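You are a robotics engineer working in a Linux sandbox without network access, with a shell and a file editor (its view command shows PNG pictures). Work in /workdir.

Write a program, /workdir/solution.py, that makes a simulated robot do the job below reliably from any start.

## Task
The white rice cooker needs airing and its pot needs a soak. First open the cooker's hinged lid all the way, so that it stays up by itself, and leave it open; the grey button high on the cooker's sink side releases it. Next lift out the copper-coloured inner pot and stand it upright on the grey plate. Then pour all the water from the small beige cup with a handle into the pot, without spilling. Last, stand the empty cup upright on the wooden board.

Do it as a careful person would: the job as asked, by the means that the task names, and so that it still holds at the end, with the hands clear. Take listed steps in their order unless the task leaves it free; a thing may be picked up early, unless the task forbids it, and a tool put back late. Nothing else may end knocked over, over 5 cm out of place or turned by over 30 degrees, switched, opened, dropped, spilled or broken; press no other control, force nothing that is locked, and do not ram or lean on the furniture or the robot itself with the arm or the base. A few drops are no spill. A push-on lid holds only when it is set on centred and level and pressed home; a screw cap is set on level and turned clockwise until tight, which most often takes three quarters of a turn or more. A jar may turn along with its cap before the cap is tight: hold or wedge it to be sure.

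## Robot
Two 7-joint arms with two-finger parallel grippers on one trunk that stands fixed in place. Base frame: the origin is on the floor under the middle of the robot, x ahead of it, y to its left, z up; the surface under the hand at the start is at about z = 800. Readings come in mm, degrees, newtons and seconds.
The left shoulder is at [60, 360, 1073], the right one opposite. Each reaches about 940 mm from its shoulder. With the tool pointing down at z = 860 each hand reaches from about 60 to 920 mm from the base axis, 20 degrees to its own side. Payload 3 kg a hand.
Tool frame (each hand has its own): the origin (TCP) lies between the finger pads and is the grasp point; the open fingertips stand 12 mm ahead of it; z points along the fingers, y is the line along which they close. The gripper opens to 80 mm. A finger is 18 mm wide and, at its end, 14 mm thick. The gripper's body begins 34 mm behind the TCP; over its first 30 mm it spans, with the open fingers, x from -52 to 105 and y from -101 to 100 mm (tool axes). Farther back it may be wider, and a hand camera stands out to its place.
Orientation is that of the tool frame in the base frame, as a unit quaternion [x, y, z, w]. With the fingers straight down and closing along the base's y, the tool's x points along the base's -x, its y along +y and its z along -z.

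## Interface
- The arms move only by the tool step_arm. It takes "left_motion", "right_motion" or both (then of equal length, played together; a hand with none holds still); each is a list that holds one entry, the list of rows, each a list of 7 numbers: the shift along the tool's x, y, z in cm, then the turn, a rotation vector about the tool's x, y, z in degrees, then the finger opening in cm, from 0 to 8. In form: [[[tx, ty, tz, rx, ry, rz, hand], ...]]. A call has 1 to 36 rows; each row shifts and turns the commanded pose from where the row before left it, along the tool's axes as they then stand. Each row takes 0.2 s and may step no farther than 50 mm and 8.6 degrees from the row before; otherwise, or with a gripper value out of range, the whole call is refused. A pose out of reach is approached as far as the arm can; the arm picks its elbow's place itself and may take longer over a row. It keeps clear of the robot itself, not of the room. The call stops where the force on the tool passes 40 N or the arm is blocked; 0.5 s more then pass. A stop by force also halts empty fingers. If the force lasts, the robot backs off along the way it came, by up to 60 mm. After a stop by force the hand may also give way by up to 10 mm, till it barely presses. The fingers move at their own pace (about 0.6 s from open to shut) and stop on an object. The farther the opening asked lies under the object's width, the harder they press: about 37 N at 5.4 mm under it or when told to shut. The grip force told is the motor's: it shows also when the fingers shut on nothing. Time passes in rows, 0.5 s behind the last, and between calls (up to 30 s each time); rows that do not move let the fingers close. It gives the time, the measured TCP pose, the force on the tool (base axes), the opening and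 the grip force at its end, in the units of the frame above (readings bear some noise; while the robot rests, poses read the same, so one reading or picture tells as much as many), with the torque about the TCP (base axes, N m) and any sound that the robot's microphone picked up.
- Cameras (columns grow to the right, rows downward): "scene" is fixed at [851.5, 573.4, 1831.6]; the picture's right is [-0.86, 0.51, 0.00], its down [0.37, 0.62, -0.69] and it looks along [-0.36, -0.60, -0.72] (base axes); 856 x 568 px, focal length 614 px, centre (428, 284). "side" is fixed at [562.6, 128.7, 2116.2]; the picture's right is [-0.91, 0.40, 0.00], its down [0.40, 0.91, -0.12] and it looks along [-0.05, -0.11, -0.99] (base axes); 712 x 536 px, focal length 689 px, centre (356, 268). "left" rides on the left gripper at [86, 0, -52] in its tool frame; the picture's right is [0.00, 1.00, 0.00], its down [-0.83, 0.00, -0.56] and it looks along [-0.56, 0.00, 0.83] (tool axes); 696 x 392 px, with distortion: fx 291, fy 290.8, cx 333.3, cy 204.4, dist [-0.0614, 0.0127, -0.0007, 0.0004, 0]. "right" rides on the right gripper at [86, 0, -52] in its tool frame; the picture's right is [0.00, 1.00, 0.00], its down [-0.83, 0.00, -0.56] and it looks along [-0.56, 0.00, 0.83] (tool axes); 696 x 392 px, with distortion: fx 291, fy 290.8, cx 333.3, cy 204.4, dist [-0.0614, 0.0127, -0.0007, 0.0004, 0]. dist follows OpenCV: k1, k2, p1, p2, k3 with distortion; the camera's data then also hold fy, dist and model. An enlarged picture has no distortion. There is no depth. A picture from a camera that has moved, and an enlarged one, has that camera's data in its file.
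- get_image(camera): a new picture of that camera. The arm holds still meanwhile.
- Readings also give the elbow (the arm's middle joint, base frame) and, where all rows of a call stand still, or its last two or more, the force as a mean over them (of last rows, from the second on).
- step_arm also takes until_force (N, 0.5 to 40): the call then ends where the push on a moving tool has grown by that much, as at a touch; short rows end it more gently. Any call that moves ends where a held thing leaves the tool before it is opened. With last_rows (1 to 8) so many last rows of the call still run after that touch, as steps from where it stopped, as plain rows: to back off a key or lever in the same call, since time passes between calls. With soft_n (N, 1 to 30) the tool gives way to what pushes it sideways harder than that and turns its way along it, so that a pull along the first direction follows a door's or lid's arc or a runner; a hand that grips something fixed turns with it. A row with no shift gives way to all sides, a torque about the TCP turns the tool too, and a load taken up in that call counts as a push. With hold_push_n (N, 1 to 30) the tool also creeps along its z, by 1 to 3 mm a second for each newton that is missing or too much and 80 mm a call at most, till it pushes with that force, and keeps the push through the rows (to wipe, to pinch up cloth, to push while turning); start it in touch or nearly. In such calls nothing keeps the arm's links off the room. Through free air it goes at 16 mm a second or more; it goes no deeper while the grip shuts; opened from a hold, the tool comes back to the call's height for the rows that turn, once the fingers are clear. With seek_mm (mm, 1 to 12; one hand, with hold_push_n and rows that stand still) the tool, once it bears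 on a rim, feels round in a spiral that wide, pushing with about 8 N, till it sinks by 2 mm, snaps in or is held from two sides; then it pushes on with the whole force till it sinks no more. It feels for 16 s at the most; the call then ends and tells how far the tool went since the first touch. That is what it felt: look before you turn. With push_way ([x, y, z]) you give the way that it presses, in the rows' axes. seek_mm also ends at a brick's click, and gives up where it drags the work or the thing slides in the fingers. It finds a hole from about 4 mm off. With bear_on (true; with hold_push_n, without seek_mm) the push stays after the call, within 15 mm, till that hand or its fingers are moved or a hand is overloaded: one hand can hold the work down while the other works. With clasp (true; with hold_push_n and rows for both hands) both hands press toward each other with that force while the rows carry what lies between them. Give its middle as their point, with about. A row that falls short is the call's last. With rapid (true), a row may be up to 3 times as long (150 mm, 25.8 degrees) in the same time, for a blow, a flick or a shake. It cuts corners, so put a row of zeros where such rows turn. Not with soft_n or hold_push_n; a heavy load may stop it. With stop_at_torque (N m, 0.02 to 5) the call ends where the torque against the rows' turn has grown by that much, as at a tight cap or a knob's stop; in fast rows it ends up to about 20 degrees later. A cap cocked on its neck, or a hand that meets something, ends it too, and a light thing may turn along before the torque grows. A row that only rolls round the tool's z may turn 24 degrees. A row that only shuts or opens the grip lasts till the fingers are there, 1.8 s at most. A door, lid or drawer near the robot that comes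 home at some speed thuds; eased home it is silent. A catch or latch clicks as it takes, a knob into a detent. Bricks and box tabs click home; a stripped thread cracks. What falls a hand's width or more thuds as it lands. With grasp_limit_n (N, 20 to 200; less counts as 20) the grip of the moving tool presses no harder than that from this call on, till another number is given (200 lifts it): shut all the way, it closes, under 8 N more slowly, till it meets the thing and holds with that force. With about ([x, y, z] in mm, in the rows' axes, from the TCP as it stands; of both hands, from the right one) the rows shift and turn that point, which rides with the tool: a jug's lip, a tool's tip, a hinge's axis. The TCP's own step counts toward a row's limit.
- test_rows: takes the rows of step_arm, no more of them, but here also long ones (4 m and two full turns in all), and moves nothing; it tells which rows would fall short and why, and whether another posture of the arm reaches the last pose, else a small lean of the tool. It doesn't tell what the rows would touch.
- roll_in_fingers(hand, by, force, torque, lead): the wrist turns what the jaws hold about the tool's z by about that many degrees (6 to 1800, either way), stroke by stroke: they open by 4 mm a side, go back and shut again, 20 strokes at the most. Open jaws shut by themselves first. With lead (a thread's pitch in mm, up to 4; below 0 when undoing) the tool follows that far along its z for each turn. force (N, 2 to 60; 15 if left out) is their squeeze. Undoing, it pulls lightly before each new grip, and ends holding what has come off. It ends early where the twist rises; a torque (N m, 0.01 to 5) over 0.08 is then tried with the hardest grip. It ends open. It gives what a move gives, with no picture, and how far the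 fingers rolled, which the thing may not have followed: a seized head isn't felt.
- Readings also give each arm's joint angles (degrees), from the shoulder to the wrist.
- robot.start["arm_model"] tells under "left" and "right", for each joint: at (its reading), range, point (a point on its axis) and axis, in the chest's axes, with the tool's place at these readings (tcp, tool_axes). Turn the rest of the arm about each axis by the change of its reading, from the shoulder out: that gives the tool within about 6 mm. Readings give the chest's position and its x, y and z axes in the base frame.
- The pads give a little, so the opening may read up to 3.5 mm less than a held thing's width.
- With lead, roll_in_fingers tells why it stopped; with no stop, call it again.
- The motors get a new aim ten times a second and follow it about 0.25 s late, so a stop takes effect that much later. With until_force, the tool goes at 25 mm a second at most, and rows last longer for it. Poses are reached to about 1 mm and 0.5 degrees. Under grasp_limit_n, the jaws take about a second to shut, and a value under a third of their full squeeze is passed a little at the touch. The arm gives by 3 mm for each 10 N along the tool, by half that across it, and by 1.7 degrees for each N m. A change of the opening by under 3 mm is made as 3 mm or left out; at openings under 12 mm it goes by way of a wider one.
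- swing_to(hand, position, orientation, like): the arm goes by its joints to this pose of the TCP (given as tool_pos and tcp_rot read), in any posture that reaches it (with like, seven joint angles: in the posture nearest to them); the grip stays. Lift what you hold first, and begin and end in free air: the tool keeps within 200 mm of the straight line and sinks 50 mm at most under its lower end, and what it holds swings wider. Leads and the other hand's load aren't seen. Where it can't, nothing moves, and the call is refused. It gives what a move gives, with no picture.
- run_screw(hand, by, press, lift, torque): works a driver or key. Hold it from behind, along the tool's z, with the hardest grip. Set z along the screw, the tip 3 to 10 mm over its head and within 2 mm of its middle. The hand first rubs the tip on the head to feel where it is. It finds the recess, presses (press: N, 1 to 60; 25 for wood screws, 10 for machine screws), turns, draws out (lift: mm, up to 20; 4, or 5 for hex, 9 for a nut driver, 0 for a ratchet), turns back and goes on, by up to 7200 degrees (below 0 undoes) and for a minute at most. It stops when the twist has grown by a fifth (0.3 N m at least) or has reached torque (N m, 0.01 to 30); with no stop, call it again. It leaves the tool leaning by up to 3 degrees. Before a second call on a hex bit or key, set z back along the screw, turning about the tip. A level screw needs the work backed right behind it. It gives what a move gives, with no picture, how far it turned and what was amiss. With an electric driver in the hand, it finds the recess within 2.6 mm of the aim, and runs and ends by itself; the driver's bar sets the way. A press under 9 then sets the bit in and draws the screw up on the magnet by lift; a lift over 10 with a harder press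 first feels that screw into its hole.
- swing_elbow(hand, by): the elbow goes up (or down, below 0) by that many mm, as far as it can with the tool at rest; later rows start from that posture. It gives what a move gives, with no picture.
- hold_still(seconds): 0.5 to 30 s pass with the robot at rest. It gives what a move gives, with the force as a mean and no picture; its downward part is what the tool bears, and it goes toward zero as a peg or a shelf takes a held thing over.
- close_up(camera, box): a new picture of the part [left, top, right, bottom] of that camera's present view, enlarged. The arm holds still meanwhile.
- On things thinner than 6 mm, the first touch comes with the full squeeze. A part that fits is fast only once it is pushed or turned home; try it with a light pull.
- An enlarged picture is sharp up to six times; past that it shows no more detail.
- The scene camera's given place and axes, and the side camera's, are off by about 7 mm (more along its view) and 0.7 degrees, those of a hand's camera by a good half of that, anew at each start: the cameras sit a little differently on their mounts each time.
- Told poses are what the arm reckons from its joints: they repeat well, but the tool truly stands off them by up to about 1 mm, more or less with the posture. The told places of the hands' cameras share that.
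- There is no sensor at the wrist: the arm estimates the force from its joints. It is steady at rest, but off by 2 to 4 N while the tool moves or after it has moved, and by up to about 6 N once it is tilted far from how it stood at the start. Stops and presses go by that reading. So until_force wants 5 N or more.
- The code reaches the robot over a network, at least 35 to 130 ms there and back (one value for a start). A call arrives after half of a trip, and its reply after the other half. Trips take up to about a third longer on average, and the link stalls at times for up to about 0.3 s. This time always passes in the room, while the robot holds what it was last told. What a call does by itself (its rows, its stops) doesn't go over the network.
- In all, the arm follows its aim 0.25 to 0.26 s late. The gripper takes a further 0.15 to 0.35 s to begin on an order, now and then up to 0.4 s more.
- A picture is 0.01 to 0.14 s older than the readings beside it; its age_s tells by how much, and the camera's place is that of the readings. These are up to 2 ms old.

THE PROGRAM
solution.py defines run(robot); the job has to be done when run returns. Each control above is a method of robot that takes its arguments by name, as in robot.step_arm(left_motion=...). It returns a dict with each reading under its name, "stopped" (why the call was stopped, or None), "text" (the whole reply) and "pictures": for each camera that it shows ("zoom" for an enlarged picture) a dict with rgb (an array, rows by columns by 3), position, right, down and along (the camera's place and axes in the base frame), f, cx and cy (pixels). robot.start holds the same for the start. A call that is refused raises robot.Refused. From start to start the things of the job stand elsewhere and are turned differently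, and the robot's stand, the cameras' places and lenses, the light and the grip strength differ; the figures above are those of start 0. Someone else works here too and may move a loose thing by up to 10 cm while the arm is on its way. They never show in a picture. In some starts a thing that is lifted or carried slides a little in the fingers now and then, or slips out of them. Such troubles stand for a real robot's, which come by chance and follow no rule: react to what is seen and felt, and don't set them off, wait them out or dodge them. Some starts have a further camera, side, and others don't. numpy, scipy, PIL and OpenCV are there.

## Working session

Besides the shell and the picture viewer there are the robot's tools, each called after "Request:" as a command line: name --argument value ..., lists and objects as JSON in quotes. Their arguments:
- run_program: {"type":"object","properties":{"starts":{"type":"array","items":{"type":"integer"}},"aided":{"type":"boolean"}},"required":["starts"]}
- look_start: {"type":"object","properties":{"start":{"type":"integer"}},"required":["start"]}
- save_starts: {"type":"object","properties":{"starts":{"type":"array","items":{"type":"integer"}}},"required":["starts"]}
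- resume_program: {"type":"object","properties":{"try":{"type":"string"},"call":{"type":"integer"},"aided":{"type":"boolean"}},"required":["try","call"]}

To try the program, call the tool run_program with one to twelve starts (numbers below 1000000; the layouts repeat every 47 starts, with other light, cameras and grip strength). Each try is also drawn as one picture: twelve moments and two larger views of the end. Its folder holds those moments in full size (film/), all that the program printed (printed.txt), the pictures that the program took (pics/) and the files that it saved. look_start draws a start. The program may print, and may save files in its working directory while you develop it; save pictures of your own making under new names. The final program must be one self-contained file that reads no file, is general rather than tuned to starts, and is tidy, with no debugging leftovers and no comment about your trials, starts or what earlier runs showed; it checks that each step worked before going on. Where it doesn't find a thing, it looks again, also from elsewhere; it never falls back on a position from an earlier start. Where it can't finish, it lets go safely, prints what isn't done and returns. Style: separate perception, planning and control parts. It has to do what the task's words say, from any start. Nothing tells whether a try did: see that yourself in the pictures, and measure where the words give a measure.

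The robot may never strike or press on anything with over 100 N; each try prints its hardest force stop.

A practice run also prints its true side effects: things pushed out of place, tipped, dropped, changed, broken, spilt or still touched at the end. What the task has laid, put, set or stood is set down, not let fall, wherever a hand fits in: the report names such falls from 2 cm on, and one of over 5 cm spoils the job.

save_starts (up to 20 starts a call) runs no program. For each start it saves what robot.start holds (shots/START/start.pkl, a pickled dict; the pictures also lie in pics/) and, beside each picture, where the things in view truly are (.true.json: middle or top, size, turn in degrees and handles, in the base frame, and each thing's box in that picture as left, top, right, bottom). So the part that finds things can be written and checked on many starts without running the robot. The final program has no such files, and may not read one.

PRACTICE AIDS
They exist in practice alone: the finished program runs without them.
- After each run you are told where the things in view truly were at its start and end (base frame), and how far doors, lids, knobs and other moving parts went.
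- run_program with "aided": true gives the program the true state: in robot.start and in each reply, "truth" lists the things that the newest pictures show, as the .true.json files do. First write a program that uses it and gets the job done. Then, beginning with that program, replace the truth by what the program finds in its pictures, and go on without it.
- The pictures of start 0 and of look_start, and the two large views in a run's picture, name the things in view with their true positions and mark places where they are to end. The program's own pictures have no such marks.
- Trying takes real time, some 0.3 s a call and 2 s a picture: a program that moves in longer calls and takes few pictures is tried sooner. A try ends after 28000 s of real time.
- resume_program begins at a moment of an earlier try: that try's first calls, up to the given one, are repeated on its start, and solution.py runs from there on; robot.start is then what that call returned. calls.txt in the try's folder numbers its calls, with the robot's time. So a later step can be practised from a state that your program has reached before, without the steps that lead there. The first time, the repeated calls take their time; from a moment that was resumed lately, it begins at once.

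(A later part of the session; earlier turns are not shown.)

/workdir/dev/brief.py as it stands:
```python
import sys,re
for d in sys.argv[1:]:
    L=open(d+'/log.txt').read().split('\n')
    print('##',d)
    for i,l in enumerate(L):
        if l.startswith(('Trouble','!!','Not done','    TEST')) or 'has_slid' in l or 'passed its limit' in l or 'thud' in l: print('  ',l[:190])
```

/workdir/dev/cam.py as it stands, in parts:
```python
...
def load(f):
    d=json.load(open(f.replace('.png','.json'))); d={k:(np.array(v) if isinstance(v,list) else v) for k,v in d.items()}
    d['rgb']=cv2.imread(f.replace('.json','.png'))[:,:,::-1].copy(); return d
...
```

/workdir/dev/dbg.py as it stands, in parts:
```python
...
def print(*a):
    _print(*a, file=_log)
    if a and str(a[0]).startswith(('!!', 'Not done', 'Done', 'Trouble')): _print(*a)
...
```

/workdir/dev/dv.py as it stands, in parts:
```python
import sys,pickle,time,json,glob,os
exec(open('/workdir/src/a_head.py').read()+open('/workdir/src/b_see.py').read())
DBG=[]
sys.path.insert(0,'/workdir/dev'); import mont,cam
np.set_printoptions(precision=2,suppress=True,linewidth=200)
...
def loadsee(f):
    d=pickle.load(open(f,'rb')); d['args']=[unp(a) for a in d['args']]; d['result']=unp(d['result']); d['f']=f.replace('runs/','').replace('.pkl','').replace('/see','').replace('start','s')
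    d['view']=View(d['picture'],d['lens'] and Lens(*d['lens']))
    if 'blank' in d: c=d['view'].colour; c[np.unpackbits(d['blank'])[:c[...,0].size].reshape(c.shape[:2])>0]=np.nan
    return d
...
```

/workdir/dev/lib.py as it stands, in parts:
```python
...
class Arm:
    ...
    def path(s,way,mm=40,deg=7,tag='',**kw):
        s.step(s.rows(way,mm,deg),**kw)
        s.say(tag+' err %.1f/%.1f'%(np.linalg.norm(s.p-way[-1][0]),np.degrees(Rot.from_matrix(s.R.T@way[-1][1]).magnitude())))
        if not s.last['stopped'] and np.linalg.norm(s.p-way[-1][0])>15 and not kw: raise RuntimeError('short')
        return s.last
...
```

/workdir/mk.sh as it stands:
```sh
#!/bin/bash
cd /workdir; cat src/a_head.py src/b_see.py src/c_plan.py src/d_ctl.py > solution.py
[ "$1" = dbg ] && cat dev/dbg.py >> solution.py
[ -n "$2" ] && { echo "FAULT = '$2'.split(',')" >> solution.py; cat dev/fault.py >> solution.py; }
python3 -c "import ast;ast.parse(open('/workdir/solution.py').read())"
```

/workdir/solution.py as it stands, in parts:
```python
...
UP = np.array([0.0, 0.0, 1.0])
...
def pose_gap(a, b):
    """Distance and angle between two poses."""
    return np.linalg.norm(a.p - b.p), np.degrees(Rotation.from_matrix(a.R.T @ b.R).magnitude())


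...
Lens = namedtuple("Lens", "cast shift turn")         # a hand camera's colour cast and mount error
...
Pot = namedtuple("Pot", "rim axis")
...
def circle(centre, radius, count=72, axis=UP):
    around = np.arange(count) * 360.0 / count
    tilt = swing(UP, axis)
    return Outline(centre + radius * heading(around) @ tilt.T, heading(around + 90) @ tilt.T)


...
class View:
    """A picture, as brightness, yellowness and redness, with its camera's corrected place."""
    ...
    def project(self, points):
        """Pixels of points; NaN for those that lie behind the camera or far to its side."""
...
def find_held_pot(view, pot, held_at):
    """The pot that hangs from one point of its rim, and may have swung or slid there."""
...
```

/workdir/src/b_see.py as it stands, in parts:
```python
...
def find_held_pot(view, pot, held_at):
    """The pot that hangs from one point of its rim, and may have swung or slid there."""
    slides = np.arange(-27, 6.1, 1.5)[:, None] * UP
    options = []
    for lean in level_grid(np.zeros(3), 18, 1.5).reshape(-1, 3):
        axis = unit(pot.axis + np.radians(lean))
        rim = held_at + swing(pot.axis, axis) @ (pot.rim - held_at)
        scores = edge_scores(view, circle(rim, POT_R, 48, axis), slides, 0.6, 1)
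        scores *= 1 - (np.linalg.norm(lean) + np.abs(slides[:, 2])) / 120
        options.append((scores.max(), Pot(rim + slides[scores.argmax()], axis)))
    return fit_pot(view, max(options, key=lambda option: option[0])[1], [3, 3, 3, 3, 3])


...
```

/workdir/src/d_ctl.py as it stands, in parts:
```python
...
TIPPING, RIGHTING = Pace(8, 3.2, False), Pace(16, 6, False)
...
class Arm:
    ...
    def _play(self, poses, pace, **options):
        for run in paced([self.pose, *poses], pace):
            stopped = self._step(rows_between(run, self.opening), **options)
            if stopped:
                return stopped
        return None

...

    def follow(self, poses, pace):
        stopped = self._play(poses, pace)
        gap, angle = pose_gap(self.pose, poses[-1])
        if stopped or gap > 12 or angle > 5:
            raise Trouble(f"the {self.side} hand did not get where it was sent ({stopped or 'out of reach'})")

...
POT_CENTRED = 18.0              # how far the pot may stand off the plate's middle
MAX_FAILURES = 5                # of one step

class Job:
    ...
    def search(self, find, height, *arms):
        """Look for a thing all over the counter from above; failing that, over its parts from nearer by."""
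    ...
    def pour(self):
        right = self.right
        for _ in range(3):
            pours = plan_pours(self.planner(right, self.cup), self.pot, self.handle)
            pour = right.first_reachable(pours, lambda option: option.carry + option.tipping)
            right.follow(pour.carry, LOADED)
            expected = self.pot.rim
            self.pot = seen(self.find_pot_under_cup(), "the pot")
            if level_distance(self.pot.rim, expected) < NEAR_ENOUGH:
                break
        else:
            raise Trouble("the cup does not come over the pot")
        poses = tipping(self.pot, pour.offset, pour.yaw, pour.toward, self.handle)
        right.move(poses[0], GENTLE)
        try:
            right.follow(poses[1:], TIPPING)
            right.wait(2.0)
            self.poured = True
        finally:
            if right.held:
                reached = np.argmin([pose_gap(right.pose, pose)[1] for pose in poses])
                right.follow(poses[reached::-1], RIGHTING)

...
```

```bash
cd /workdir && cat > /tmp/m1.py <<'EOF'
import pickle, sys, numpy as np, cv2
sys.path.insert(0,'/workdir')
import solution as S
d=pickle.load(open('runs/047_start39/see_09_find_held_pot.pkl','rb'))
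v=S.View(d['picture'], S.Lens(*d['lens']))
pot=S.Pot(*d['args'][0][1]); held=d['args'][1]
print(pot, held, d['truth']['inner pot'])
old=S.fit_outline
def fo(*a,**k):
    r=old(*a,**k); print('fit', np.round(r[0],1), r[1]); return r
S.fit_outline=fo
oldp=S.fit_pot
G=[]
def fp(view,p,*a):
    G.append(p); print('guess',p); return oldp(view,p,*a)
S.fit_pot=fp
print(S.find_held_pot(v,pot,held))
im=cv2.resize(np.ascontiguousarray(d['picture']['rgb'][...,::-1]),None,fx=2,fy=2,interpolation=cv2.INTER_CUBIC)
for p,c in ((pot,(0,0,255)),(G[0],(0,255,0))):
    for q in v.project(S.circle(p.rim,S.POT_R,48,p.axis).points):
        if np.isfinite(q).all(): cv2.circle(im,tuple(np.int32(q*2+.5)),1,c,-1)
cv2.imwrite('/tmp/m1.png',im)
EOF
python /tmp/m1.py
```

```text
Pot(rim=array([ 766.20068489,  108.79313612, 1021.        ]), axis=array([0., 0., 1.])) [ 700.2  168.5 1021. ] {'name': 'inner pot', 'centre': [763.0, 110.0, 966.0], 'size': [201.0, 198.0, 120.0], 'yaw': -92.0, 'tilt': 6, 'foot_top_z': [892.0, 1040.0]}
guess Pot(rim=array([ 766.19853025,  108.79098148, 1019.33534097]), axis=array([0.02616201, 0.02616201, 0.99931531]))
fit [ 0.3  0.7  0.4 -0.1  0.5] 0.2291666716337204
None
```

View /tmp/m1.png

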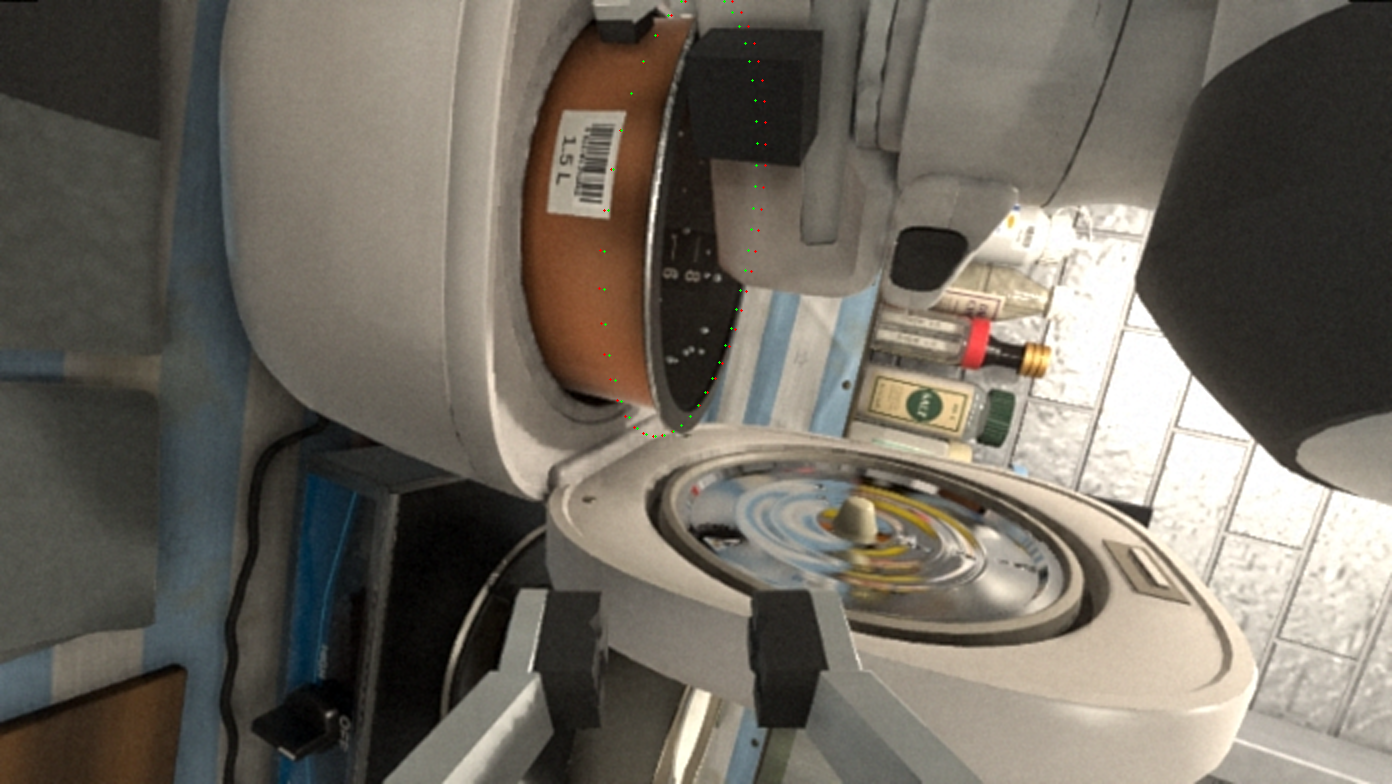

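```bash
cd /workdir && cat > /tmp/m2.py <<'EOF'
import sys; sys.path.insert(0,'/workdir/dev')
from dv import *
import re
src=open('/workdir/src/b_see.py').read()
fn=re.search(r'def find_held_pot.*?\n\n\n',src,re.S).group(0)
exec(fn.replace('find_held_pot','wide').replace('np.arange(-27, 6.1, 1.5)','np.arange(-27, 18.1, 1.5)'))
from multiprocessing import Pool
def one(f):
    d=loadsee(f)
    try: a=find_held_pot(d['view'],*d['args']); b=wide(d['view'],*d['args'])
    except Exception as e: return f,'err',str(e)
    t=d['truth'].get('inner pot')
    def err(p):
        if p is None: return None
        return np.round(p.rim-60*p.axis-np.array(t['centre']),1) if t else np.zeros(3)
    return d['f'],err(a),err(b),(None if a is None or b is None else np.linalg.norm(a.rim-b.rim))
fs=sorted(f for f in glob.glob('/workdir/runs/0[34]*/see_*_find_held_pot.pkl'))
print(len(fs))
with Pool(8) as p: R=p.map(one,fs)
n=0
for r in R:
    if isinstance(r[1],str): print(r); continue
    if r[1] is None or r[2] is None or r[3]>1.5: print(r)
    else: n+=1
print('same',n)
E=np.array([r[2] for r in R if r[2] is not None and not isinstance(r[1],str)]); print(np.percentile(np.linalg.norm(E,axis=1),[50,90,99,100]))
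EOF
OMP_NUM_THREADS=1 python /tmp/m2.py
```

```text
95
('/workdir/030_s63_25_find_held_pot', array([ 0.5, -0.4, -2.5]), array([-1.1,  0.6, -1.4]), np.float64(2.172692073924896))
('/workdir/030_s66_14_find_held_pot', array([ -4.5, -10.1, -14.2]), array([2. , 1.5, 0.1]), np.float64(16.544155860376105))
('/workdir/045_s485_09_find_held_pot', array([-10.1, -10.6,  -7. ]), array([-1.9,  2.1,  0.7]), np.float64(10.930037600244056))
('/workdir/047_s39_09_find_held_pot', None, array([-2.4,  0.1,  1.5]), None)
same 91
[2.83 5.4  9.72 9.81]
```

```bash
cd /workdir && python - <<'EOF'
import re
p='src/b_see.py'; s=open(p).read()
s=s.replace("slides = np.arange(-27, 6.1, 1.5)[:, None] * UP","slides = np.arange(-27, 18.1, 1.5)[:, None] * UP"); open(p,'w').write(s)
p='src/d_ctl.py'; s=open(p).read()
s=s.replace('''    def follow(self, poses, pace):
        stopped = self._play(poses, pace)
        gap, angle = pose_gap(self.pose, poses[-1])
        if stopped or gap > 12 or angle > 5:''','''    def follow(self, poses, pace, within=(12, 5)):
        """Go through the poses, and end within that distance and angle of the last one."""
        stopped = self._play(poses, pace)
        if stopped or np.greater(pose_gap(self.pose, poses[-1]), within).any():''')
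s=s.replace("right.follow(poses[1:], TIPPING)\n","right.follow(poses[1:], TIPPING, within=(20, 12))       # still past level\n")
s=s.replace("MAX_FAILURES = 5 ","MAX_FAILURES = 7 ")
open(p,'w').write(s)
EOF
./mk.sh dbg; diff solution_046.py solution.py | head -40
```

```text
450c450
<     slides = np.arange(-27, 6.1, 1.5)[:, None] * UP
---
>     slides = np.arange(-27, 18.1, 1.5)[:, None] * UP
1098c1098,1099
<     def follow(self, poses, pace):
---
>     def follow(self, poses, pace, within=(12, 5)):
>         """Go through the poses, and end within that distance and angle of the last one."""
1100,1101c1101
<         gap, angle = pose_gap(self.pose, poses[-1])
<         if stopped or gap > 12 or angle > 5:
---
>         if stopped or np.greater(pose_gap(self.pose, poses[-1]), within).any():
1162c1162
< MAX_FAILURES = 5                # of one step
---
> MAX_FAILURES = 7                # of one step
1522c1522
<             right.follow(poses[1:], TIPPING)
---
>             right.follow(poses[1:], TIPPING, within=(20, 12))       # still past level
1590a1591,1672
> 
> 
> # ---------------------------------------------------------------- dev only
> import pickle as _pk, time as _tm, traceback as _tb
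> np.set_printoptions(precision=1, suppress=True, linewidth=220)
> DBG = []
> _log = open('log.txt', 'w', buffering=1)
> _print = print
> def print(*a):
>     _print(*a, file=_log)
>     if a and str(a[0]).startswith(('!!', 'Not done', 'Done', 'Trouble')): _print(*a)
> _S = {'truth': {}, 'n': 0, 'pic': None, 'depth': 0}
> def _fmt(v):
>     if isinstance(v, tuple): return '(' + ' '.join(_fmt(x) for x in v) + ')'
>     if isinstance(v, np.ndarray): return str(np.round(v, 3).tolist()) if np.abs(v).max() <= 1.001 else str(np.round(v, 1).tolist())
>     if isinstance(v, float): return '%.1f' % v
>     return str(v)
```

Request:
run_program --starts '[84,86,131,133,77,81,507,512,518,523,529,534]' --aided true

```text
start 84: the program ran to its end; ended at 189 s after 100 calls; force stops 0; side effects: none; picture: runs/050_start84/film.png
truly, at the start (base frame, mm): rice cooker lid middle [717.0, 60.0, 1016.0], turned to 1.5 degrees (shut 0.0, open 86.0); side plate middle [274.0, 34.0, 810.0], turned -18.0 degrees; cup middle [299.0, -208.0, 834.0], turned -16.0 degrees; wooden board middle [475.0, -396.0, 806.0], turned 27.0 degrees
truly, at the end (base frame, mm): rice cooker lid middle [739.0, -79.0, 1121.0], turned to 86.0 degrees (shut 0.0, open 86.0); inner pot middle [276.0, 32.0, 871.0], turned -48.0 degrees; side plate middle [273.0, 32.0, 810.0], turned -16.0 degrees; cup middle [475.0, -413.0, 846.0], turned -72.0 degrees; wooden board middle [475.0, -396.0, 806.0], turned 27.0 degrees; rice paddle middle [776.0, -282.0, 1054.0], turned 90.0 degrees; lid release button middle [695.0, 199.0, 963.0], slid to -0.0 (shut 0.0, open 5.0)
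truly, parts that move: rice cooker lid turns from 0 (shut) to 86 (open) degrees: 1.5 at the start, 1.5 to 86 on the way, 86 at the end; lid release button slides from 0 (shut) to 5 (open) mm: -0 at the start, -0 to 3.1 on the way, -0 at the end; cook lever slides from 0 (shut) to 14 (open) mm: -0 at the start, -0 to -0 on the way, -0 at the end; tap knob turns from 0 (shut) to 180 (open) degrees: 0 at the start, 0 to 0 on the way, 0 at the end; soap pump slides from 0 (shut) to 16 (open) mm: -0 at the start, -0 to -0 on the way, -0 at the end; right soap box clip turns from 0 (shut) to 90 (open) degrees: 60 at the start, 60 to 60 on the way, 60 at the end; stove knob turns from 0 (shut) to 160 (open) degrees: 0 at the start, 0 to 0 on the way, 0 at the end
Done.

start 86: the program ran to its end; ended at 200 s after 96 calls; force stops 0; side effects: none; picture: runs/050_start86/film.png
truly, at the start (base frame, mm): rice cooker lid middle [767.0, 110.0, 1016.0], turned to 1.5 degrees (shut 0.0, open 86.0); side plate middle [320.0, 60.0, 810.0], turned -114.0 degrees; cup middle [297.0, -293.0, 834.0], turned 4.0 degrees; wooden board middle [603.0, -301.0, 806.0], turned 86.0 degrees
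truly, at the end (base frame, mm): rice cooker lid middle [789.0, -29.0, 1121.0], turned to 86.0 degrees (shut 0.0, open 86.0); inner pot middle [322.0, 55.0, 871.0], turned -47.0 degrees; side plate middle [319.0, 59.0, 810.0], turned -113.0 degrees; cup middle [587.0, -313.0, 846.0], turned -162.0 degrees; wooden board middle [603.0, -301.0, 806.0], turned 86.0 degrees
truly, parts that move: rice cooker lid turns from 0 (shut) to 86 (open) degrees: 1.5 at the start, 1.5 to 86 on the way, 86 at the end; lid release button slides from 0 (shut) to 5 (open) mm: -0 at the start, -0 to 5 on the way, -0 at the end; cook lever slides from 0 (shut) to 14 (open) mm: -0 at the start, -0 to -0 on the way, -0 at the end; tap knob turns from 0 (shut) to 180 (open) degrees: 0 at the start, 0 to 0 on the way, 0 at the end; soap pump slides from 0 (shut) to 16 (open) mm: -0 at the start, -0 to -0 on the way, -0 at the end; right soap box clip turns from 0 (shut) to 90 (open) degrees: 60 at the start, 60 to 60 on the way, 60 at the end; stove knob turns from 0 (shut) to 160 (open) degrees: 0 at the start, 0 to 0 on the way, 0 at the end
Done.

start 131: the program ran to its end; ended at 197 s after 99 calls; force stops 0; side effects: none; picture: runs/050_start131/film.png
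truly, at the start (base frame, mm): rice cooker lid middle [717.0, 60.0, 1016.0], turned to 1.5 degrees (shut 0.0, open 86.0); side plate middle [274.0, 34.0, 810.0], turned -18.0 degrees; cup middle [299.0, -208.0, 834.0], turned -16.0 degrees; wooden board middle [475.0, -396.0, 806.0], turned 27.0 degrees
truly, at the end (base frame, mm): rice cooker lid middle [739.0, -79.0, 1121.0], turned to 86.0 degrees (shut 0.0, open 86.0); inner pot middle [275.0, 32.0, 870.0], turned 177.0 degrees; side plate middle [275.0, 33.0, 810.0], turned -20.0 degrees; cup middle [486.0, -407.0, 846.0], turned -42.0 degrees; wooden board middle [475.0, -396.0, 806.0], turned 27.0 degrees; rice paddle middle [776.0, -282.0, 1054.0], turned 90.0 degrees; lid release button middle [695.0, 199.0, 963.0], slid to -0.0 (shut 0.0, open 5.0)
truly, parts that move: rice cooker lid turns from 0 (shut) to 86 (open) degrees: 1.5 at the start, 1.5 to 86 on the way, 86 at the end; lid release button slides from 0 (shut) to 5 (open) mm: -0 at the start, -0 to 5 on the way, -0 at the end; cook lever slides from 0 (shut) to 14 (open) mm: -0 at the start, -0 to -0 on the way, -0 at the end; tap knob turns from 0 (shut) to 180 (open) degrees: 0 at the start, 0 to 0 on the way, 0 at the end; soap pump slides from 0 (shut) to 16 (open) mm: -0 at the start, -0 to -0 on the way, -0 at the end; right soap box clip turns from 0 (shut) to 90 (open) degrees: 60 at the start, 60 to 60 on the way, 60 at the end; stove knob turns from 0 (shut) to 160 (open) degrees: 0 at the start, 0 to 0 on the way, 0 at the end
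Done.

start 133: the program ran to its end; ended at 189 s after 96 calls; force stops 0; side effects: none; picture: runs/050_start133/film.png
truly, at the start (base frame, mm): rice cooker lid middle [767.0, 110.0, 1016.0], turned to 1.5 degrees (shut 0.0, open 86.0); side plate middle [320.0, 60.0, 810.0], turned -114.0 degrees; cup middle [297.0, -293.0, 834.0], turned 4.0 degrees; wooden board middle [603.0, -301.0, 806.0], turned 86.0 degrees
truly, at the end (base frame, mm): rice cooker lid middle [789.0, -28.0, 1121.0], turned to 86.0 degrees (shut 0.0, open 86.0); inner pot middle [320.0, 58.0, 870.0], turned -33.0 degrees; side plate middle [319.0, 59.0, 810.0], turned -113.0 degrees; cup middle [587.0, -308.0, 846.0], turned -162.0 degrees; wooden board middle [603.0, -301.0, 806.0], turned 86.0 degrees
truly, parts that move: rice cooker lid turns from 0 (shut) to 86 (open) degrees: 1.5 at the start, 1.5 to 86 on the way, 86 at the end; lid release button slides from 0 (shut) to 5 (open) mm: -0 at the start, -0 to 5 on the way, -0 at the end; cook lever slides from 0 (shut) to 14 (open) mm: -0 at the start, -0 to -0 on the way, -0 at the end; tap knob turns from 0 (shut) to 180 (open) degrees: 0 at the start, 0 to 0 on the way, 0 at the end; soap pump slides from 0 (shut) to 16 (open) mm: -0 at the start, -0 to -0 on the way, -0 at the end; right soap box clip turns from 0 (shut) to 90 (open) degrees: 60 at the start, 60 to 60 on the way, 60 at the end; stove knob turns from 0 (shut) to 160 (open) degrees: 0 at the start, 0 to 0 on the way, 0 at the end
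Done.

start 77: the program ran to its end; ended at 193 s after 95 calls; force stops 0; side effects: none; picture: runs/050_start77/film.png
truly, at the start (base frame, mm): rice cooker lid middle [767.0, 160.0, 1016.0], turned to 1.5 degrees (shut 0.0, open 86.0); side plate middle [347.0, 123.0, 810.0], turned -17.0 degrees; cup middle [287.0, -95.0, 834.0], turned 108.0 degrees; wooden board middle [439.0, -327.0, 806.0], turned -173.0 degrees
truly, at the end (base frame, mm): rice cooker lid middle [789.0, 21.0, 1121.0], turned to 86.0 degrees (shut 0.0, open 86.0); inner pot middle [347.0, 123.0, 870.0], turned -18.0 degrees; side plate middle [347.0, 123.0, 810.0], turned -17.0 degrees; cup middle [431.0, -313.0, 846.0], turned 113.0 degrees; wooden board middle [439.0, -327.0, 806.0], turned -173.0 degrees
truly, parts that move: rice cooker lid turns from 0 (shut) to 86 (open) degrees: 1.5 at the start, 1.5 to 86 on the way, 86 at the end; lid release button slides from 0 (shut) to 5 (open) mm: -0 at the start, -0 to 5 on the way, -0 at the end; cook lever slides from 0 (shut) to 14 (open) mm: -0 at the start, -0 to -0 on the way, -0 at the end; tap knob turns from 0 (shut) to 180 (open) degrees: 0 at the start, 0 to 0 on the way, 0 at the end; soap pump slides from 0 (shut) to 16 (open) mm: -0 at the start, -0 to -0 on the way, -0 at the end; right soap box clip turns from 0 (shut) to 90 (open) degrees: 60 at the start, 60 to 60 on the way, 60 at the end; stove knob turns from 0 (shut) to 160 (open) degrees: 0 at the start, 0 to 0 on the way, 0 at the end; pot sensor slides from 0 (shut) to 5 (open) mm: -0 at the start, -0 to -0 on the way, -0 at the end
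Done.

start 81: the program ran to its end; ended at 190 s after 102 calls; force stops 0; side effects: none; picture: runs/050_start81/film.png
truly, at the start (base frame, mm): rice cooker lid middle [767.0, 60.0, 1016.0], turned to 1.5 degrees (shut 0.0, open 86.0); side plate middle [340.0, 35.0, 810.0], turned 106.0 degrees; cup middle [382.0, -195.0, 834.0], turned -106.0 degrees; wooden board middle [528.0, -379.0, 806.0], turned -162.0 degrees
truly, at the end (base frame, mm): rice cooker lid middle [789.0, -79.0, 1121.0], turned to 86.0 degrees (shut 0.0, open 86.0); inner pot middle [339.0, 38.0, 871.0], turned -168.0 degrees; side plate middle [340.0, 35.0, 810.0], turned 106.0 degrees; cup middle [529.0, -397.0, 846.0], turned -81.0 degrees; wooden board middle [528.0, -379.0, 806.0], turned -162.0 degrees
truly, parts that move: rice cooker lid turns from 0 (shut) to 86 (open) degrees: 1.5 at the start, 1.5 to 86 on the way, 86 at the end; lid release button slides from 0 (shut) to 5 (open) mm: -0 at the start, -0 to 4 on the way, -0 at the end; cook lever slides from 0 (shut) to 14 (open) mm: -0 at the start, -0 to -0 on the way, -0 at the end; tap knob turns from 0 (shut) to 180 (open) degrees: 0 at the start, 0 to 0 on the way, 0 at the end; soap pump slides from 0 (shut) to 16 (open) mm: -0 at the start, -0 to -0 on the way, -0 at the end; right soap box clip turns from 0 (shut) to 90 (open) degrees: 60 at the start, 60 to 60 on the way, 60 at the end; stove knob turns from 0 (shut) to 160 (open) degrees: 0 at the start, 0 to 0 on the way, 0 at the end; pot sensor slides from 0 (shut) to 5 (open) mm: -0 at the start, -0 to -0 on the way, -0 at the end
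Done.

start 507: the program ran to its end; ended at 197 s after 101 calls; force stops 1, the hardest at 40 N; side effects: none; picture: runs/050_start507/film.png
truly, at the start (base frame, mm): rice cooker lid middle [717.0, 60.0, 1016.0], turned to 1.5 degrees (shut 0.0, open 86.0); side plate middle [274.0, 34.0, 810.0], turned -18.0 degrees; cup middle [299.0, -208.0, 834.0], turned -16.0 degrees; wooden board middle [475.0, -396.0, 806.0], turned 27.0 degrees
truly, at the end (base frame, mm): rice cooker lid middle [739.0, -79.0, 1121.0], turned to 86.0 degrees (shut 0.0, open 86.0); inner pot middle [275.0, 34.0, 870.0], turned -34.0 degrees; side plate middle [274.0, 34.0, 810.0], turned -18.0 degrees; cup middle [481.0, -405.0, 846.0], turned -42.0 degrees; wooden board middle [475.0, -396.0, 806.0], turned 27.0 degrees; rice paddle middle [776.0, -282.0, 1054.0], turned 90.0 degrees; lid release button middle [695.0, 200.0, 963.0], slid to -0.0 (shut 0.0, open 5.0)
truly, parts that move: rice cooker lid turns from 0 (shut) to 86 (open) degrees: 1.5 at the start, 1.5 to 86 on the way, 86 at the end; lid release button slides from 0 (shut) to 5 (open) mm: -0 at the start, -0 to 2.4 on the way, -0 at the end; cook lever slides from 0 (shut) to 14 (open) mm: -0 at the start, -0 to -0 on the way, -0 at the end; tap knob turns from 0 (shut) to 180 (open) degrees: 0 at the start, 0 to 0 on the way, 0 at the end; soap pump slides from 0 (shut) to 16 (open) mm: -0 at the start, -0 to -0 on the way, -0 at the end; right soap box clip turns from 0 (shut) to 90 (open) degrees: 60 at the start, 60 to 60 on the way, 60 at the end; stove knob turns from 0 (shut) to 160 (open) degrees: 0 at the start, 0 to 0 on the way, 0 at the end
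Done.

start 512: the program ran to its end; ended at 189 s after 95 calls; force stops 0; side effects: none; picture: runs/050_start512/film.png
truly, at the start (base frame, mm): rice cooker lid middle [817.0, 60.0, 1016.0], turned to 1.5 degrees (shut 0.0, open 86.0); side plate middle [398.0, -20.0, 810.0], turned -109.0 degrees; cup middle [388.0, -235.0, 834.0], turned -109.0 degrees; wooden board middle [523.0, -448.0, 806.0], turned -170.0 degrees
truly, at the end (base frame, mm): rice cooker lid middle [839.0, -79.0, 1121.0], turned to 86.0 degrees (shut 0.0, open 86.0); inner pot middle [398.0, -22.0, 870.0], turned -138.0 degrees; side plate middle [398.0, -22.0, 810.0], turned -109.0 degrees; cup middle [511.0, -442.0, 846.0], turned 163.0 degrees; wooden board middle [523.0, -448.0, 806.0], turned -171.0 degrees
truly, parts that move: rice cooker lid turns from 0 (shut) to 86 (open) degrees: 1.5 at the start, 1.5 to 86 on the way, 86 at the end; lid release button slides from 0 (shut) to 5 (open) mm: -0 at the start, -0 to 5 on the way, -0 at the end; cook lever slides from 0 (shut) to 14 (open) mm: -0 at the start, -0 to -0 on the way, -0 at the end; tap knob turns from 0 (shut) to 180 (open) degrees: 0 at the start, 0 to 0 on the way, 0 at the end; soap pump slides from 0 (shut) to 16 (open) mm: -0 at the start, -0 to -0 on the way, -0 at the end; right soap box clip turns from 0 (shut) to 90 (open) degrees: 60 at the start, 60 to 60 on the way, 60 at the end; stove knob turns from 0 (shut) to 160 (open) degrees: 0 at the start, 0 to 0 on the way, 0 at the end
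Done.

start 518: the program ran to its end; ended at 188 s after 97 calls; force stops 0; side effects: none; picture: runs/050_start518/film.png
truly, at the start (base frame, mm): rice cooker lid middle [767.0, 110.0, 1016.0], turned to 1.5 degrees (shut 0.0, open 86.0); side plate middle [337.0, 160.0, 810.0], turned 5.0 degrees; cup middle [362.0, -34.0, 834.0], turned -7.0 degrees; wooden board middle [485.0, -324.0, 806.0], turned -12.0 degrees
truly, at the end (base frame, mm): rice cooker lid middle [789.0, -29.0, 1121.0], turned to 86.0 degrees (shut 0.0, open 86.0); inner pot middle [337.0, 158.0, 871.0], turned 116.0 degrees; side plate middle [338.0, 160.0, 810.0], turned 4.0 degrees; cup middle [497.0, -315.0, 846.0], turned 26.0 degrees; wooden board middle [485.0, -324.0, 806.0], turned -12.0 degrees
truly, parts that move: rice cooker lid turns from 0 (shut) to 86 (open) degrees: 1.5 at the start, 1.5 to 86 on the way, 86 at the end; lid release button slides from 0 (shut) to 5 (open) mm: -0 at the start, -0 to 5 on the way, -0 at the end; cook lever slides from 0 (shut) to 14 (open) mm: -0 at the start, -0 to -0 on the way, -0 at the end; tap knob turns from 0 (shut) to 180 (open) degrees: 0 at the start, 0 to 0 on the way, 0 at the end; soap pump slides from 0 (shut) to 16 (open) mm: -0 at the start, -0 to -0 on the way, -0 at the end; right soap box clip turns from 0 (shut) to 90 (open) degrees: 60 at the start, 60 to 60 on the way, 60 at the end; stove knob turns from 0 (shut) to 160 (open) degrees: 0 at the start, 0 to 0 on the way, 0 at the end; pot sensor slides from 0 (shut) to 5 (open) mm: -0 at the start, -0 to -0 on the way, -0 at the end
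Done.

start 523: the program ran to its end; ended at 192 s after 96 calls; force stops 0; side effects: none; picture: runs/050_start523/film.png
truly, at the start (base frame, mm): rice cooker lid middle [817.0, 110.0, 1016.0], turned to 1.5 degrees (shut 0.0, open 86.0); side plate middle [380.0, 95.0, 810.0], turned -98.0 degrees; cup middle [356.0, -216.0, 834.0], turned 166.0 degrees; wooden board middle [556.0, -371.0, 806.0], turned -175.0 degrees
truly, at the end (base frame, mm): rice cooker lid middle [839.0, -29.0, 1121.0], turned to 86.0 degrees (shut 0.0, open 86.0); inner pot middle [377.0, 92.0, 871.0], turned -169.0 degrees; side plate middle [379.0, 93.0, 810.0], turned -98.0 degrees; cup middle [564.0, -364.0, 846.0], turned 24.0 degrees; wooden board middle [556.0, -371.0, 806.0], turned -175.0 degrees
truly, parts that move: rice cooker lid turns from 0 (shut) to 86 (open) degrees: 1.5 at the start, 1.5 to 86 on the way, 86 at the end; lid release button slides from 0 (shut) to 5 (open) mm: -0 at the start, -0 to 4.9 on the way, -0 at the end; cook lever slides from 0 (shut) to 14 (open) mm: -0 at the start, -0 to -0 on the way, -0 at the end; tap knob turns from 0 (shut) to 180 (open) degrees: 0 at the start, 0 to 0 on the way, 0 at the end; soap pump slides from 0 (shut) to 16 (open) mm: -0 at the start, -0 to -0 on the way, -0 at the end; right soap box clip turns from 0 (shut) to 90 (open) degrees: 60 at the start, 60 to 60 on the way, 60 at the end; stove knob turns from 0 (shut) to 160 (open) degrees: 0 at the start, 0 to 0 on the way, 0 at the end
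Done.

start 529: the program ran to its end; ended at 202 s after 105 calls; force stops 0; side effects: none; picture: runs/050_start529/film.png
truly, at the start (base frame, mm): rice cooker lid middle [717.0, 110.0, 1016.0], turned to 1.5 degrees (shut 0.0, open 86.0); side plate middle [295.0, 272.0, 810.0], turned -99.0 degrees; cup middle [342.0, -128.0, 834.0], turned -96.0 degrees; wooden board middle [384.0, -351.0, 806.0], turned -96.0 degrees; rice paddle middle [776.0, -232.0, 1054.0], turned 90.0 degrees
truly, at the end (base frame, mm): rice cooker lid middle [739.0, -29.0, 1121.0], turned to 86.0 degrees (shut 0.0, open 86.0); inner pot middle [286.0, 273.0, 871.0], turned 102.0 degrees; side plate middle [294.0, 272.0, 810.0], turned -100.0 degrees; cup middle [374.0, -354.0, 846.0], turned -144.0 degrees; wooden board middle [384.0, -351.0, 806.0], turned -96.0 degrees; rice paddle middle [776.0, -232.0, 1054.0], turned 90.0 degrees; lid release button middle [695.0, 249.0, 963.0], slid to -0.0 (shut 0.0, open 5.0)
truly, parts that move: rice cooker lid turns from 0 (shut) to 86 (open) degrees: 1.5 at the start, 1.5 to 86 on the way, 86 at the end; lid release button slides from 0 (shut) to 5 (open) mm: -0 at the start, -0 to 5 on the way, -0 at the end; cook lever slides from 0 (shut) to 14 (open) mm: -0 at the start, -0 to -0 on the way, -0 at the end; tap knob turns from 0 (shut) to 180 (open) degrees: 0 at the start, 0 to 0 on the way, 0 at the end; soap pump slides from 0 (shut) to 16 (open) mm: -0 at the start, -0 to -0 on the way, -0 at the end; right soap box clip turns from 0 (shut) to 90 (open) degrees: 60 at the start, 60 to 60 on the way, 60 at the end; stove knob turns from 0 (shut) to 160 (open) degrees: 0 at the start, 0 to 0 on the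 way, 0 at the end
!! MISSED 22 find_resting_pot
Done.

start 534: the program ran to its end; ended at 219 s after 111 calls; force stops 0; side effects: none; picture: runs/050_start534/film.png
truly, at the start (base frame, mm): rice cooker lid middle [767.0, 60.0, 1016.0], turned to 1.5 degrees (shut 0.0, open 86.0); side plate middle [325.0, 154.0, 810.0], turned 24.0 degrees; cup middle [322.0, -369.0, 834.0], turned 71.0 degrees; wooden board middle [551.0, -299.0, 806.0], turned 164.0 degrees
truly, at the end (base frame, mm): rice cooker lid middle [789.0, -79.0, 1121.0], turned to 86.0 degrees (shut 0.0, open 86.0); inner pot middle [320.0, 156.0, 871.0], turned 102.0 degrees; side plate middle [325.0, 153.0, 810.0], turned 23.0 degrees; cup middle [532.0, -299.0, 846.0], turned -158.0 degrees; wooden board middle [551.0, -299.0, 806.0], turned 164.0 degrees
truly, parts that move: rice cooker lid turns from 0 (shut) to 86 (open) degrees: 1.5 at the start, 1.5 to 86 on the way, 86 at the end; lid release button slides from 0 (shut) to 5 (open) mm: -0 at the start, -0 to 5 on the way, -0 at the end; cook lever slides from 0 (shut) to 14 (open) mm: -0 at the start, -0 to -0 on the way, -0 at the end; tap knob turns from 0 (shut) to 180 (open) degrees: 0 at the start, 0 to 0 on the way, 0 at the end; soap pump slides from 0 (shut) to 16 (open) mm: -0 at the start, -0 to -0 on the way, -0 at the end; right soap box clip turns from 0 (shut) to 90 (open) degrees: 60 at the start, 60 to 60 on the way, 60 at the end; stove knob turns from 0 (shut) to 160 (open) degrees: 0 at the start, 0 to 0 on the way, 0 at the end; pot sensor slides from 0 (shut) to 5 (open) mm: -0 at the start, -0 to -0 on the way, -0 at the end
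!! MISSED 22 find_resting_pot
Done.
```

```bash
cd /workdir && python dev/brief.py runs/050_start507 runs/050_start529 runs/050_start534; sed -n 1,22p runs/050_start507/log.txt | cut -c1-250; grep -n "MISSED" -B4 -A8 runs/050_start534/log.txt | cut -c1-200
```

```text
## runs/050_start507
      15.8 l  4 p[692.4 217.2 965.4] w0.8 F[ 0  3 -1] q[  4  31 -10 108  91  83  41] stopped in row 4 (left hand): the force on the tool passed its limit at 40  ['heard: click']
       TEST right hand would fall short: row 7, 8, 9, 10, 11, 12, 13, 14, 15, 16, 17, 18, 19, 20 (row 7: joint 5, 6 at its end (1 is at the shoulder); short by 8.0 mm and 3.0 degrees; another p
       TEST right hand would fall short: row 7, 8, 9, 10, 11, 12, 13, 14, 15, 16, 17, 18, 19, 20 (row 7: joint 5, 6 at its end (1 is at the shoulder); short by 8.0 mm and 3.0 degrees; another p
       TEST right hand would fall short: row 5, 6, 7, 8, 9, 10, 11, 12, 13, 14, 15, 16, 17, 18, 19, 20, 21, 22 (row 5: joint 5, 6 at its end (1 is at the shoulder); short by 5.0 mm and 1.0 degr
       TEST right hand would fall short: row 5, 6, 7, 8, 9, 10, 11, 12, 13, 14, 15, 16, 17, 18, 19, 20, 21, 22 (row 5: joint 5, 6 at its end (1 is at the shoulder); short by 4.0 mm and 2.0 degr
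       TEST right hand would fall short: row 3, 4, 5, 6, 7, 8, 9, 10, 11, 12, 13, 14, 15, 16, 17, 18, 19, 20, 21, 22 (row 3: joint 5, 6 at its end (1 is at the shoulder); short by 20.0 mm and 4
   SEE 20 has_slid -> False | true [283.7, -203.6, 864.0] yaw -17.0 tilt 0 now None (0.0s) [0.0]
   SEE 21 has_slid -> False | true [274.8, 13.4, 995.0] yaw -117.0 tilt 0 now None (0.0s) [0.0]
## runs/050_start529
   SEE 20 has_slid -> False | true [342.6, -112.1, 864.0] yaw -96.0 tilt 0 now None (0.0s) [0.0]
   SEE 21 has_slid -> False | true [269.4, 270.4, 997.0] yaw 76.0 tilt 0 now None (0.0s) [0.0]
   !! MISSED 22 find_resting_pot
## runs/050_start534
       TEST right hand would fall short: row 5, 6, 7, 8, 9, 10, 11, 12, 13, 14, 15, 16, 17, 18, 19, 20, 21, 22 (row 5: joint 5, 6 at its end (1 is at the shoulder); short by 5.0 mm and 1.0 degr
       TEST right hand would fall short: row 7, 8, 9, 10, 11, 12, 13, 14, 15, 16, 17, 18, 19, 20 (row 7: joint 5, 6 at its end (1 is at the shoulder); short by 12.0 mm and 4.0 degrees; another 
       TEST right hand would fall short: row 7, 8, 9, 10, 11, 12, 13, 14, 15, 16, 17, 18, 19, 20 (row 7: joint 5, 6 at its end (1 is at the shoulder); short by 12.0 mm and 4.0 degrees; another 
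       TEST right hand would fall short: row 5, 6, 7, 8, 9, 10, 11, 12, 13, 14, 15, 16, 17, 18, 19, 20, 21, 22 (row 5: joint 5, 6 at its end (1 is at the shoulder); short by 6.0 mm and 2.0 degr
       TEST right hand would fall short: row 3, 4, 5, 6, 7, 8, 9, 10, 11, 12, 13, 14, 15, 16, 17, 18, 19, 20, 21, 22 (row 3: joint 5, 6 at its end (1 is at the shoulder); short by 24.0 mm and 4
       TEST right hand would fall short: row 7, 8, 9, 10, 11, 12, 13, 14, 15, 16, 17, 18, 19, 20, 21, 22 (row 7: joint 5, 6 at its end (1 is at the shoulder); short by 11.0 mm and 11.0 degrees;
       TEST right hand would fall short: row 7, 8, 9, 10, 11, 12, 13, 14, 15, 16, 17, 18, 19, 20, 21, 22 (row 7: joint 5, 6 at its end (1 is at the shoulder); short by 11.0 mm and 11.0 degrees;
   SEE 20 has_slid -> False | true [317.1, -384.2, 864.0] yaw 71.0 tilt 0 now None (0.0s) [0.0]
   SEE 21 has_slid -> False | true [298.2, 153.3, 998.0] yaw -9.0 tilt 0 now None (0.0s) [0.0]
   !! MISSED 22 find_resting_pot
== survey
SEE 1 calibrate -> [-1.6 -0.6  1.6] | true - (0.4s) [0.0]
SEE 2 find_cooker -> ([711.7, 60.5, 989.0] 97.0 False) | true [717.0, 60.0, 1016.0] yaw None tilt None now 1.5 (0.2s) [0.0]
SEE 3 calibrate -> [ 0.6 -0.5  1. ] | true - (0.8s) [0.0]
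== open_lid
== press_button
    2.9 l  2 p[ 392.6  119.8 1417.5] w0.0 F[0 0 0] q[ 21 -15  11  82   3 113  33]  
    7.5 l 18 p[ 675.3  358.  1050.2] w0.0 F[ 2  2 -1] q[ -2  23 -18 105  73  91  50]  
SEE 4 find_front -> ([715.9, 60.6, 989.0] 98.8 False) | true [717.0, 60.0, 1016.0] yaw None tilt None now 1.5 (0.3s) [0.0]
   10.2 l  8 p[684.5 264.8 964.8] w0.0 F[1 1 0] q[  0  31 -11 109  87  86  41]  
SEE 5 find_front -> ([715.8, 60.1, 989.0] 98.7 False) | true [717.0, 60.0, 1016.0] yaw None tilt None now 1.5 (0.4s) [0.0]
   11.9 l  3 p[690.6 227.1 965. ] w0.0 F[ 2  2 -1] q[  4  31 -11 108  90  84  42]  
   14.2 l  8 p[692.  219.  964.8] w0.0 F[-1  6 -1] q[  5  31 -10 108  90  83  41]  
   15.8 l  4 p[692.4 217.2 965.4] w0.8 F[ 0  3 -1] q[  4  31 -10 108  91  83  41] stopped in row 4 (left hand): the force on the tool passed its limit at 40  ['heard: click']
   18.6 l 11 p[ 671.7  354.  1050. ] w0.0 F[ 3  1 -3] q[ -2  21 -18 107  74  89  51]  
   20.6 r  5 p[ 452.6 -259.9 1308.1] w80.0 F[ 0  0 -1] q[ 15  -1  -5  83   8 132  14]  
   25.1 r  0 p[ 394.9 -159.4 1230.6] w80.0 F[-1 -2  0] q[   8  -45    5  144 -132  -22 -140]  
   26.9 r  6 p[ 525.4  -39.3 1101.3] w80.0 F[0 0 0] q[  49   -8  -18  131 -149   10 -121]  
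SEE 6 find_lid_angle -> 84.0 | true [739.0, -79.0, 1121.0] yaw None tilt None now 86.0 (0.1s) [0.0]
== lift_pot
   28.6 l  2 p[ 671.6  354.2 1049.7] w30.0 F[3 1 0] q[ -2  21 -18 107  74  89  51]  
   30.2 r  2 p[ 525.3  -39.8 1101. ] w26.1 F[0 0 0] q[  50   -8  -18  131 -150    9 -120]  
103-== find_pot_under_cup
104-== check_grip
105-SEE 21 has_slid -> False | true [298.2, 153.3, 998.0] yaw -9.0 tilt 0 now None (0.0s) [0.0]
106-SEE 22 find_resting_pot -> None | true [320.0, 156.0, 871.0] yaw 102.0 tilt 2 now None (0.3s) [0.0]
107:!! MISSED 22 find_resting_pot
108-  157.8 l  7 p[ 473.5  351.3 1111. ] w29.9 F[ 1  3 -1] q[ 26  23 -43  97  28 137 -34]  
109-SEE 23 find_resting_pot -> ([317.2, 151.0, 927.4] [0.0, 0.0, 1.0]) | true [320.0, 156.0, 871.0] yaw 102.0 tilt 2 now None (0.3s) [0.0]
110-  161.0 l  7 p[ 451.9  260.9 1306.9] w29.9 F[ 0  0 -1] q[ 45  -1 -34  83   7 132  14]  
111-  163.4 r  9 p[295.9 150.3 974.4] w66.2 F[ 1 -4  0] q[-27 -42  98 135  64  24 -14]  
112-          held [298.2, 151.3, 956.0] yaw -9.0 tilt 0 now None in tool [ -1.4 -12.   22. ]
113-  170.9 r 35 p[ 330.3  149.3 1032.1] w66.0 F[ 4 -5 -1] q[-104  -43  134   96   86  130    3]  
114-          held [321.7, 154.1, 1023.0] yaw -156.0 tilt 110 now None in tool [ -1.2 -11.4  21.2]
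115-  173.5 r 10 p[ 330.3  149.4 1031.8] w66.0 F[ 4 -5 -2] q[-104  -43  134   96   86  130    3]  
```

```bash
cd /workdir && head -13 runs/050_start507/calls.txt | tr '\n' ';'; echo; for f in runs/0[45]*/log.txt; do awk -v f=$f '/SEE .* find_front/{n=NR} {L[NR]=$0} END{s=""; for(i=n+2;i<n+6;i++){ if (L[i] ~ / l +[0-9]+ p\[/ && L[i] !~ /105[0-9]\.|104[0-9]\./){ match(L[i],/F\[[^]]*\]/); s=s" "substr(L[i],RSTART,RLENGTH) (L[i]~/stopped/?"S":"") (L[i]~/click/?"C":"") (L[i]~/limit/?"!!":"")} } print substr(f,6,12), s}' $f; done | tail -40
cat > solution.py <<'EOF'
def run(robot):
    for k in range(12):
        r = robot.step_arm(left_motion=[[[0, 0.0, 0.05, 0, 0, 0, 0]]], until_force=9)
        b = [t.get("now") for t in r.get("truth", []) if "button" in t["name"]]
        print(k, r["left_tool_pos"], r["left_wrist_force"], r["left_gripper_width"], b, (r["stopped"] or "")[:70], [l for l in r["text"].splitlines() if "heard" in l])
EOF
```

```text
1 0.1 s get_image;2 0.8 s get_image;3 2.9 s step_arm;4 3.1 s test_rows;5 7.5 s step_arm;6 7.6 s get_image;7 10.2 s step_arm;8 10.3 s get_image;9 11.9 s step_arm;10 14.2 s step_arm;11 15.8 s step_arm;12 18.6 s step_arm;13 18.8 s test_rows;
040_start23/  F[-4  6  0] F[-6  7  1]C
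044_start21/  F[-3  4 -2] F[-3  8 -3]C
044_start23/  F[-5  6  0] F[-4  7  0]C
044_start25/  F[-3  8  3] F[-2 10  3]C
044_start28/  F[0 6 1] F[-3  9  2]C
044_start47/  F[1 2 0] F[-2  4  1]C
044_start59/  F[-1  2 -1] F[ 0  5 -1]C
044_start61/  F[2 4 6]C
044_start64/  F[-3 10 -4]C
045_start471  F[ 0  2 -2] F[ 1  7 -3]C
045_start472  F[1 1 5] F[-1  3  6]C
045_start475  F[-2  3 -3] F[ 1  5 -5]C
045_start476  F[-3  2  3] F[-2  5  2]C
045_start478  F[-4  7  4] F[-5  7  3]C
045_start479  F[-3  4  1]C
045_start480  F[3 3 0] F[-2  8  1]C
045_start483  F[0 5 0] F[ 0  7 -1]C
045_start485  F[-1  8  0] F[-2 12  0]C
045_start486  F[-2  4  2] F[-5  7  2]C
045_start494  F[-3  3 -2]C
045_start497  F[1 4 2] F[-1  9  3]C
047_start30/  F[1 4 1]C
047_start37/  F[-3  6 -1] F[-4 10 -1]C
047_start39/  F[ 2  0 -2] F[ 0  4 -2]C
050_start131  F[-1  4  1] F[-2  8 -1]C
050_start133  F[-2  6 -2] F[-3  8 -3]C
050_start507  F[-1  6 -1] F[ 0  3 -1]SC!!
050_start512  F[-4  6  1] F[-4  8  1]C
050_start518  F[-4  4 -2] F[-10   8   0]C
050_start523  F[1 2 2] F[2 4 3]C
050_start529  F[1 2 0] F[-1  4 -1]C
050_start534  F[-2  6 -1] F[-3 10  1]C
050_start77/  F[-3  7  2] F[-6 11  3]C
050_start81/  F[ 2  2 -2] F[-1  3 -1]C
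050_start84/  F[-1  4  0]C
050_start86/  F[ 2  5 -2] F[0 8 1]C
```

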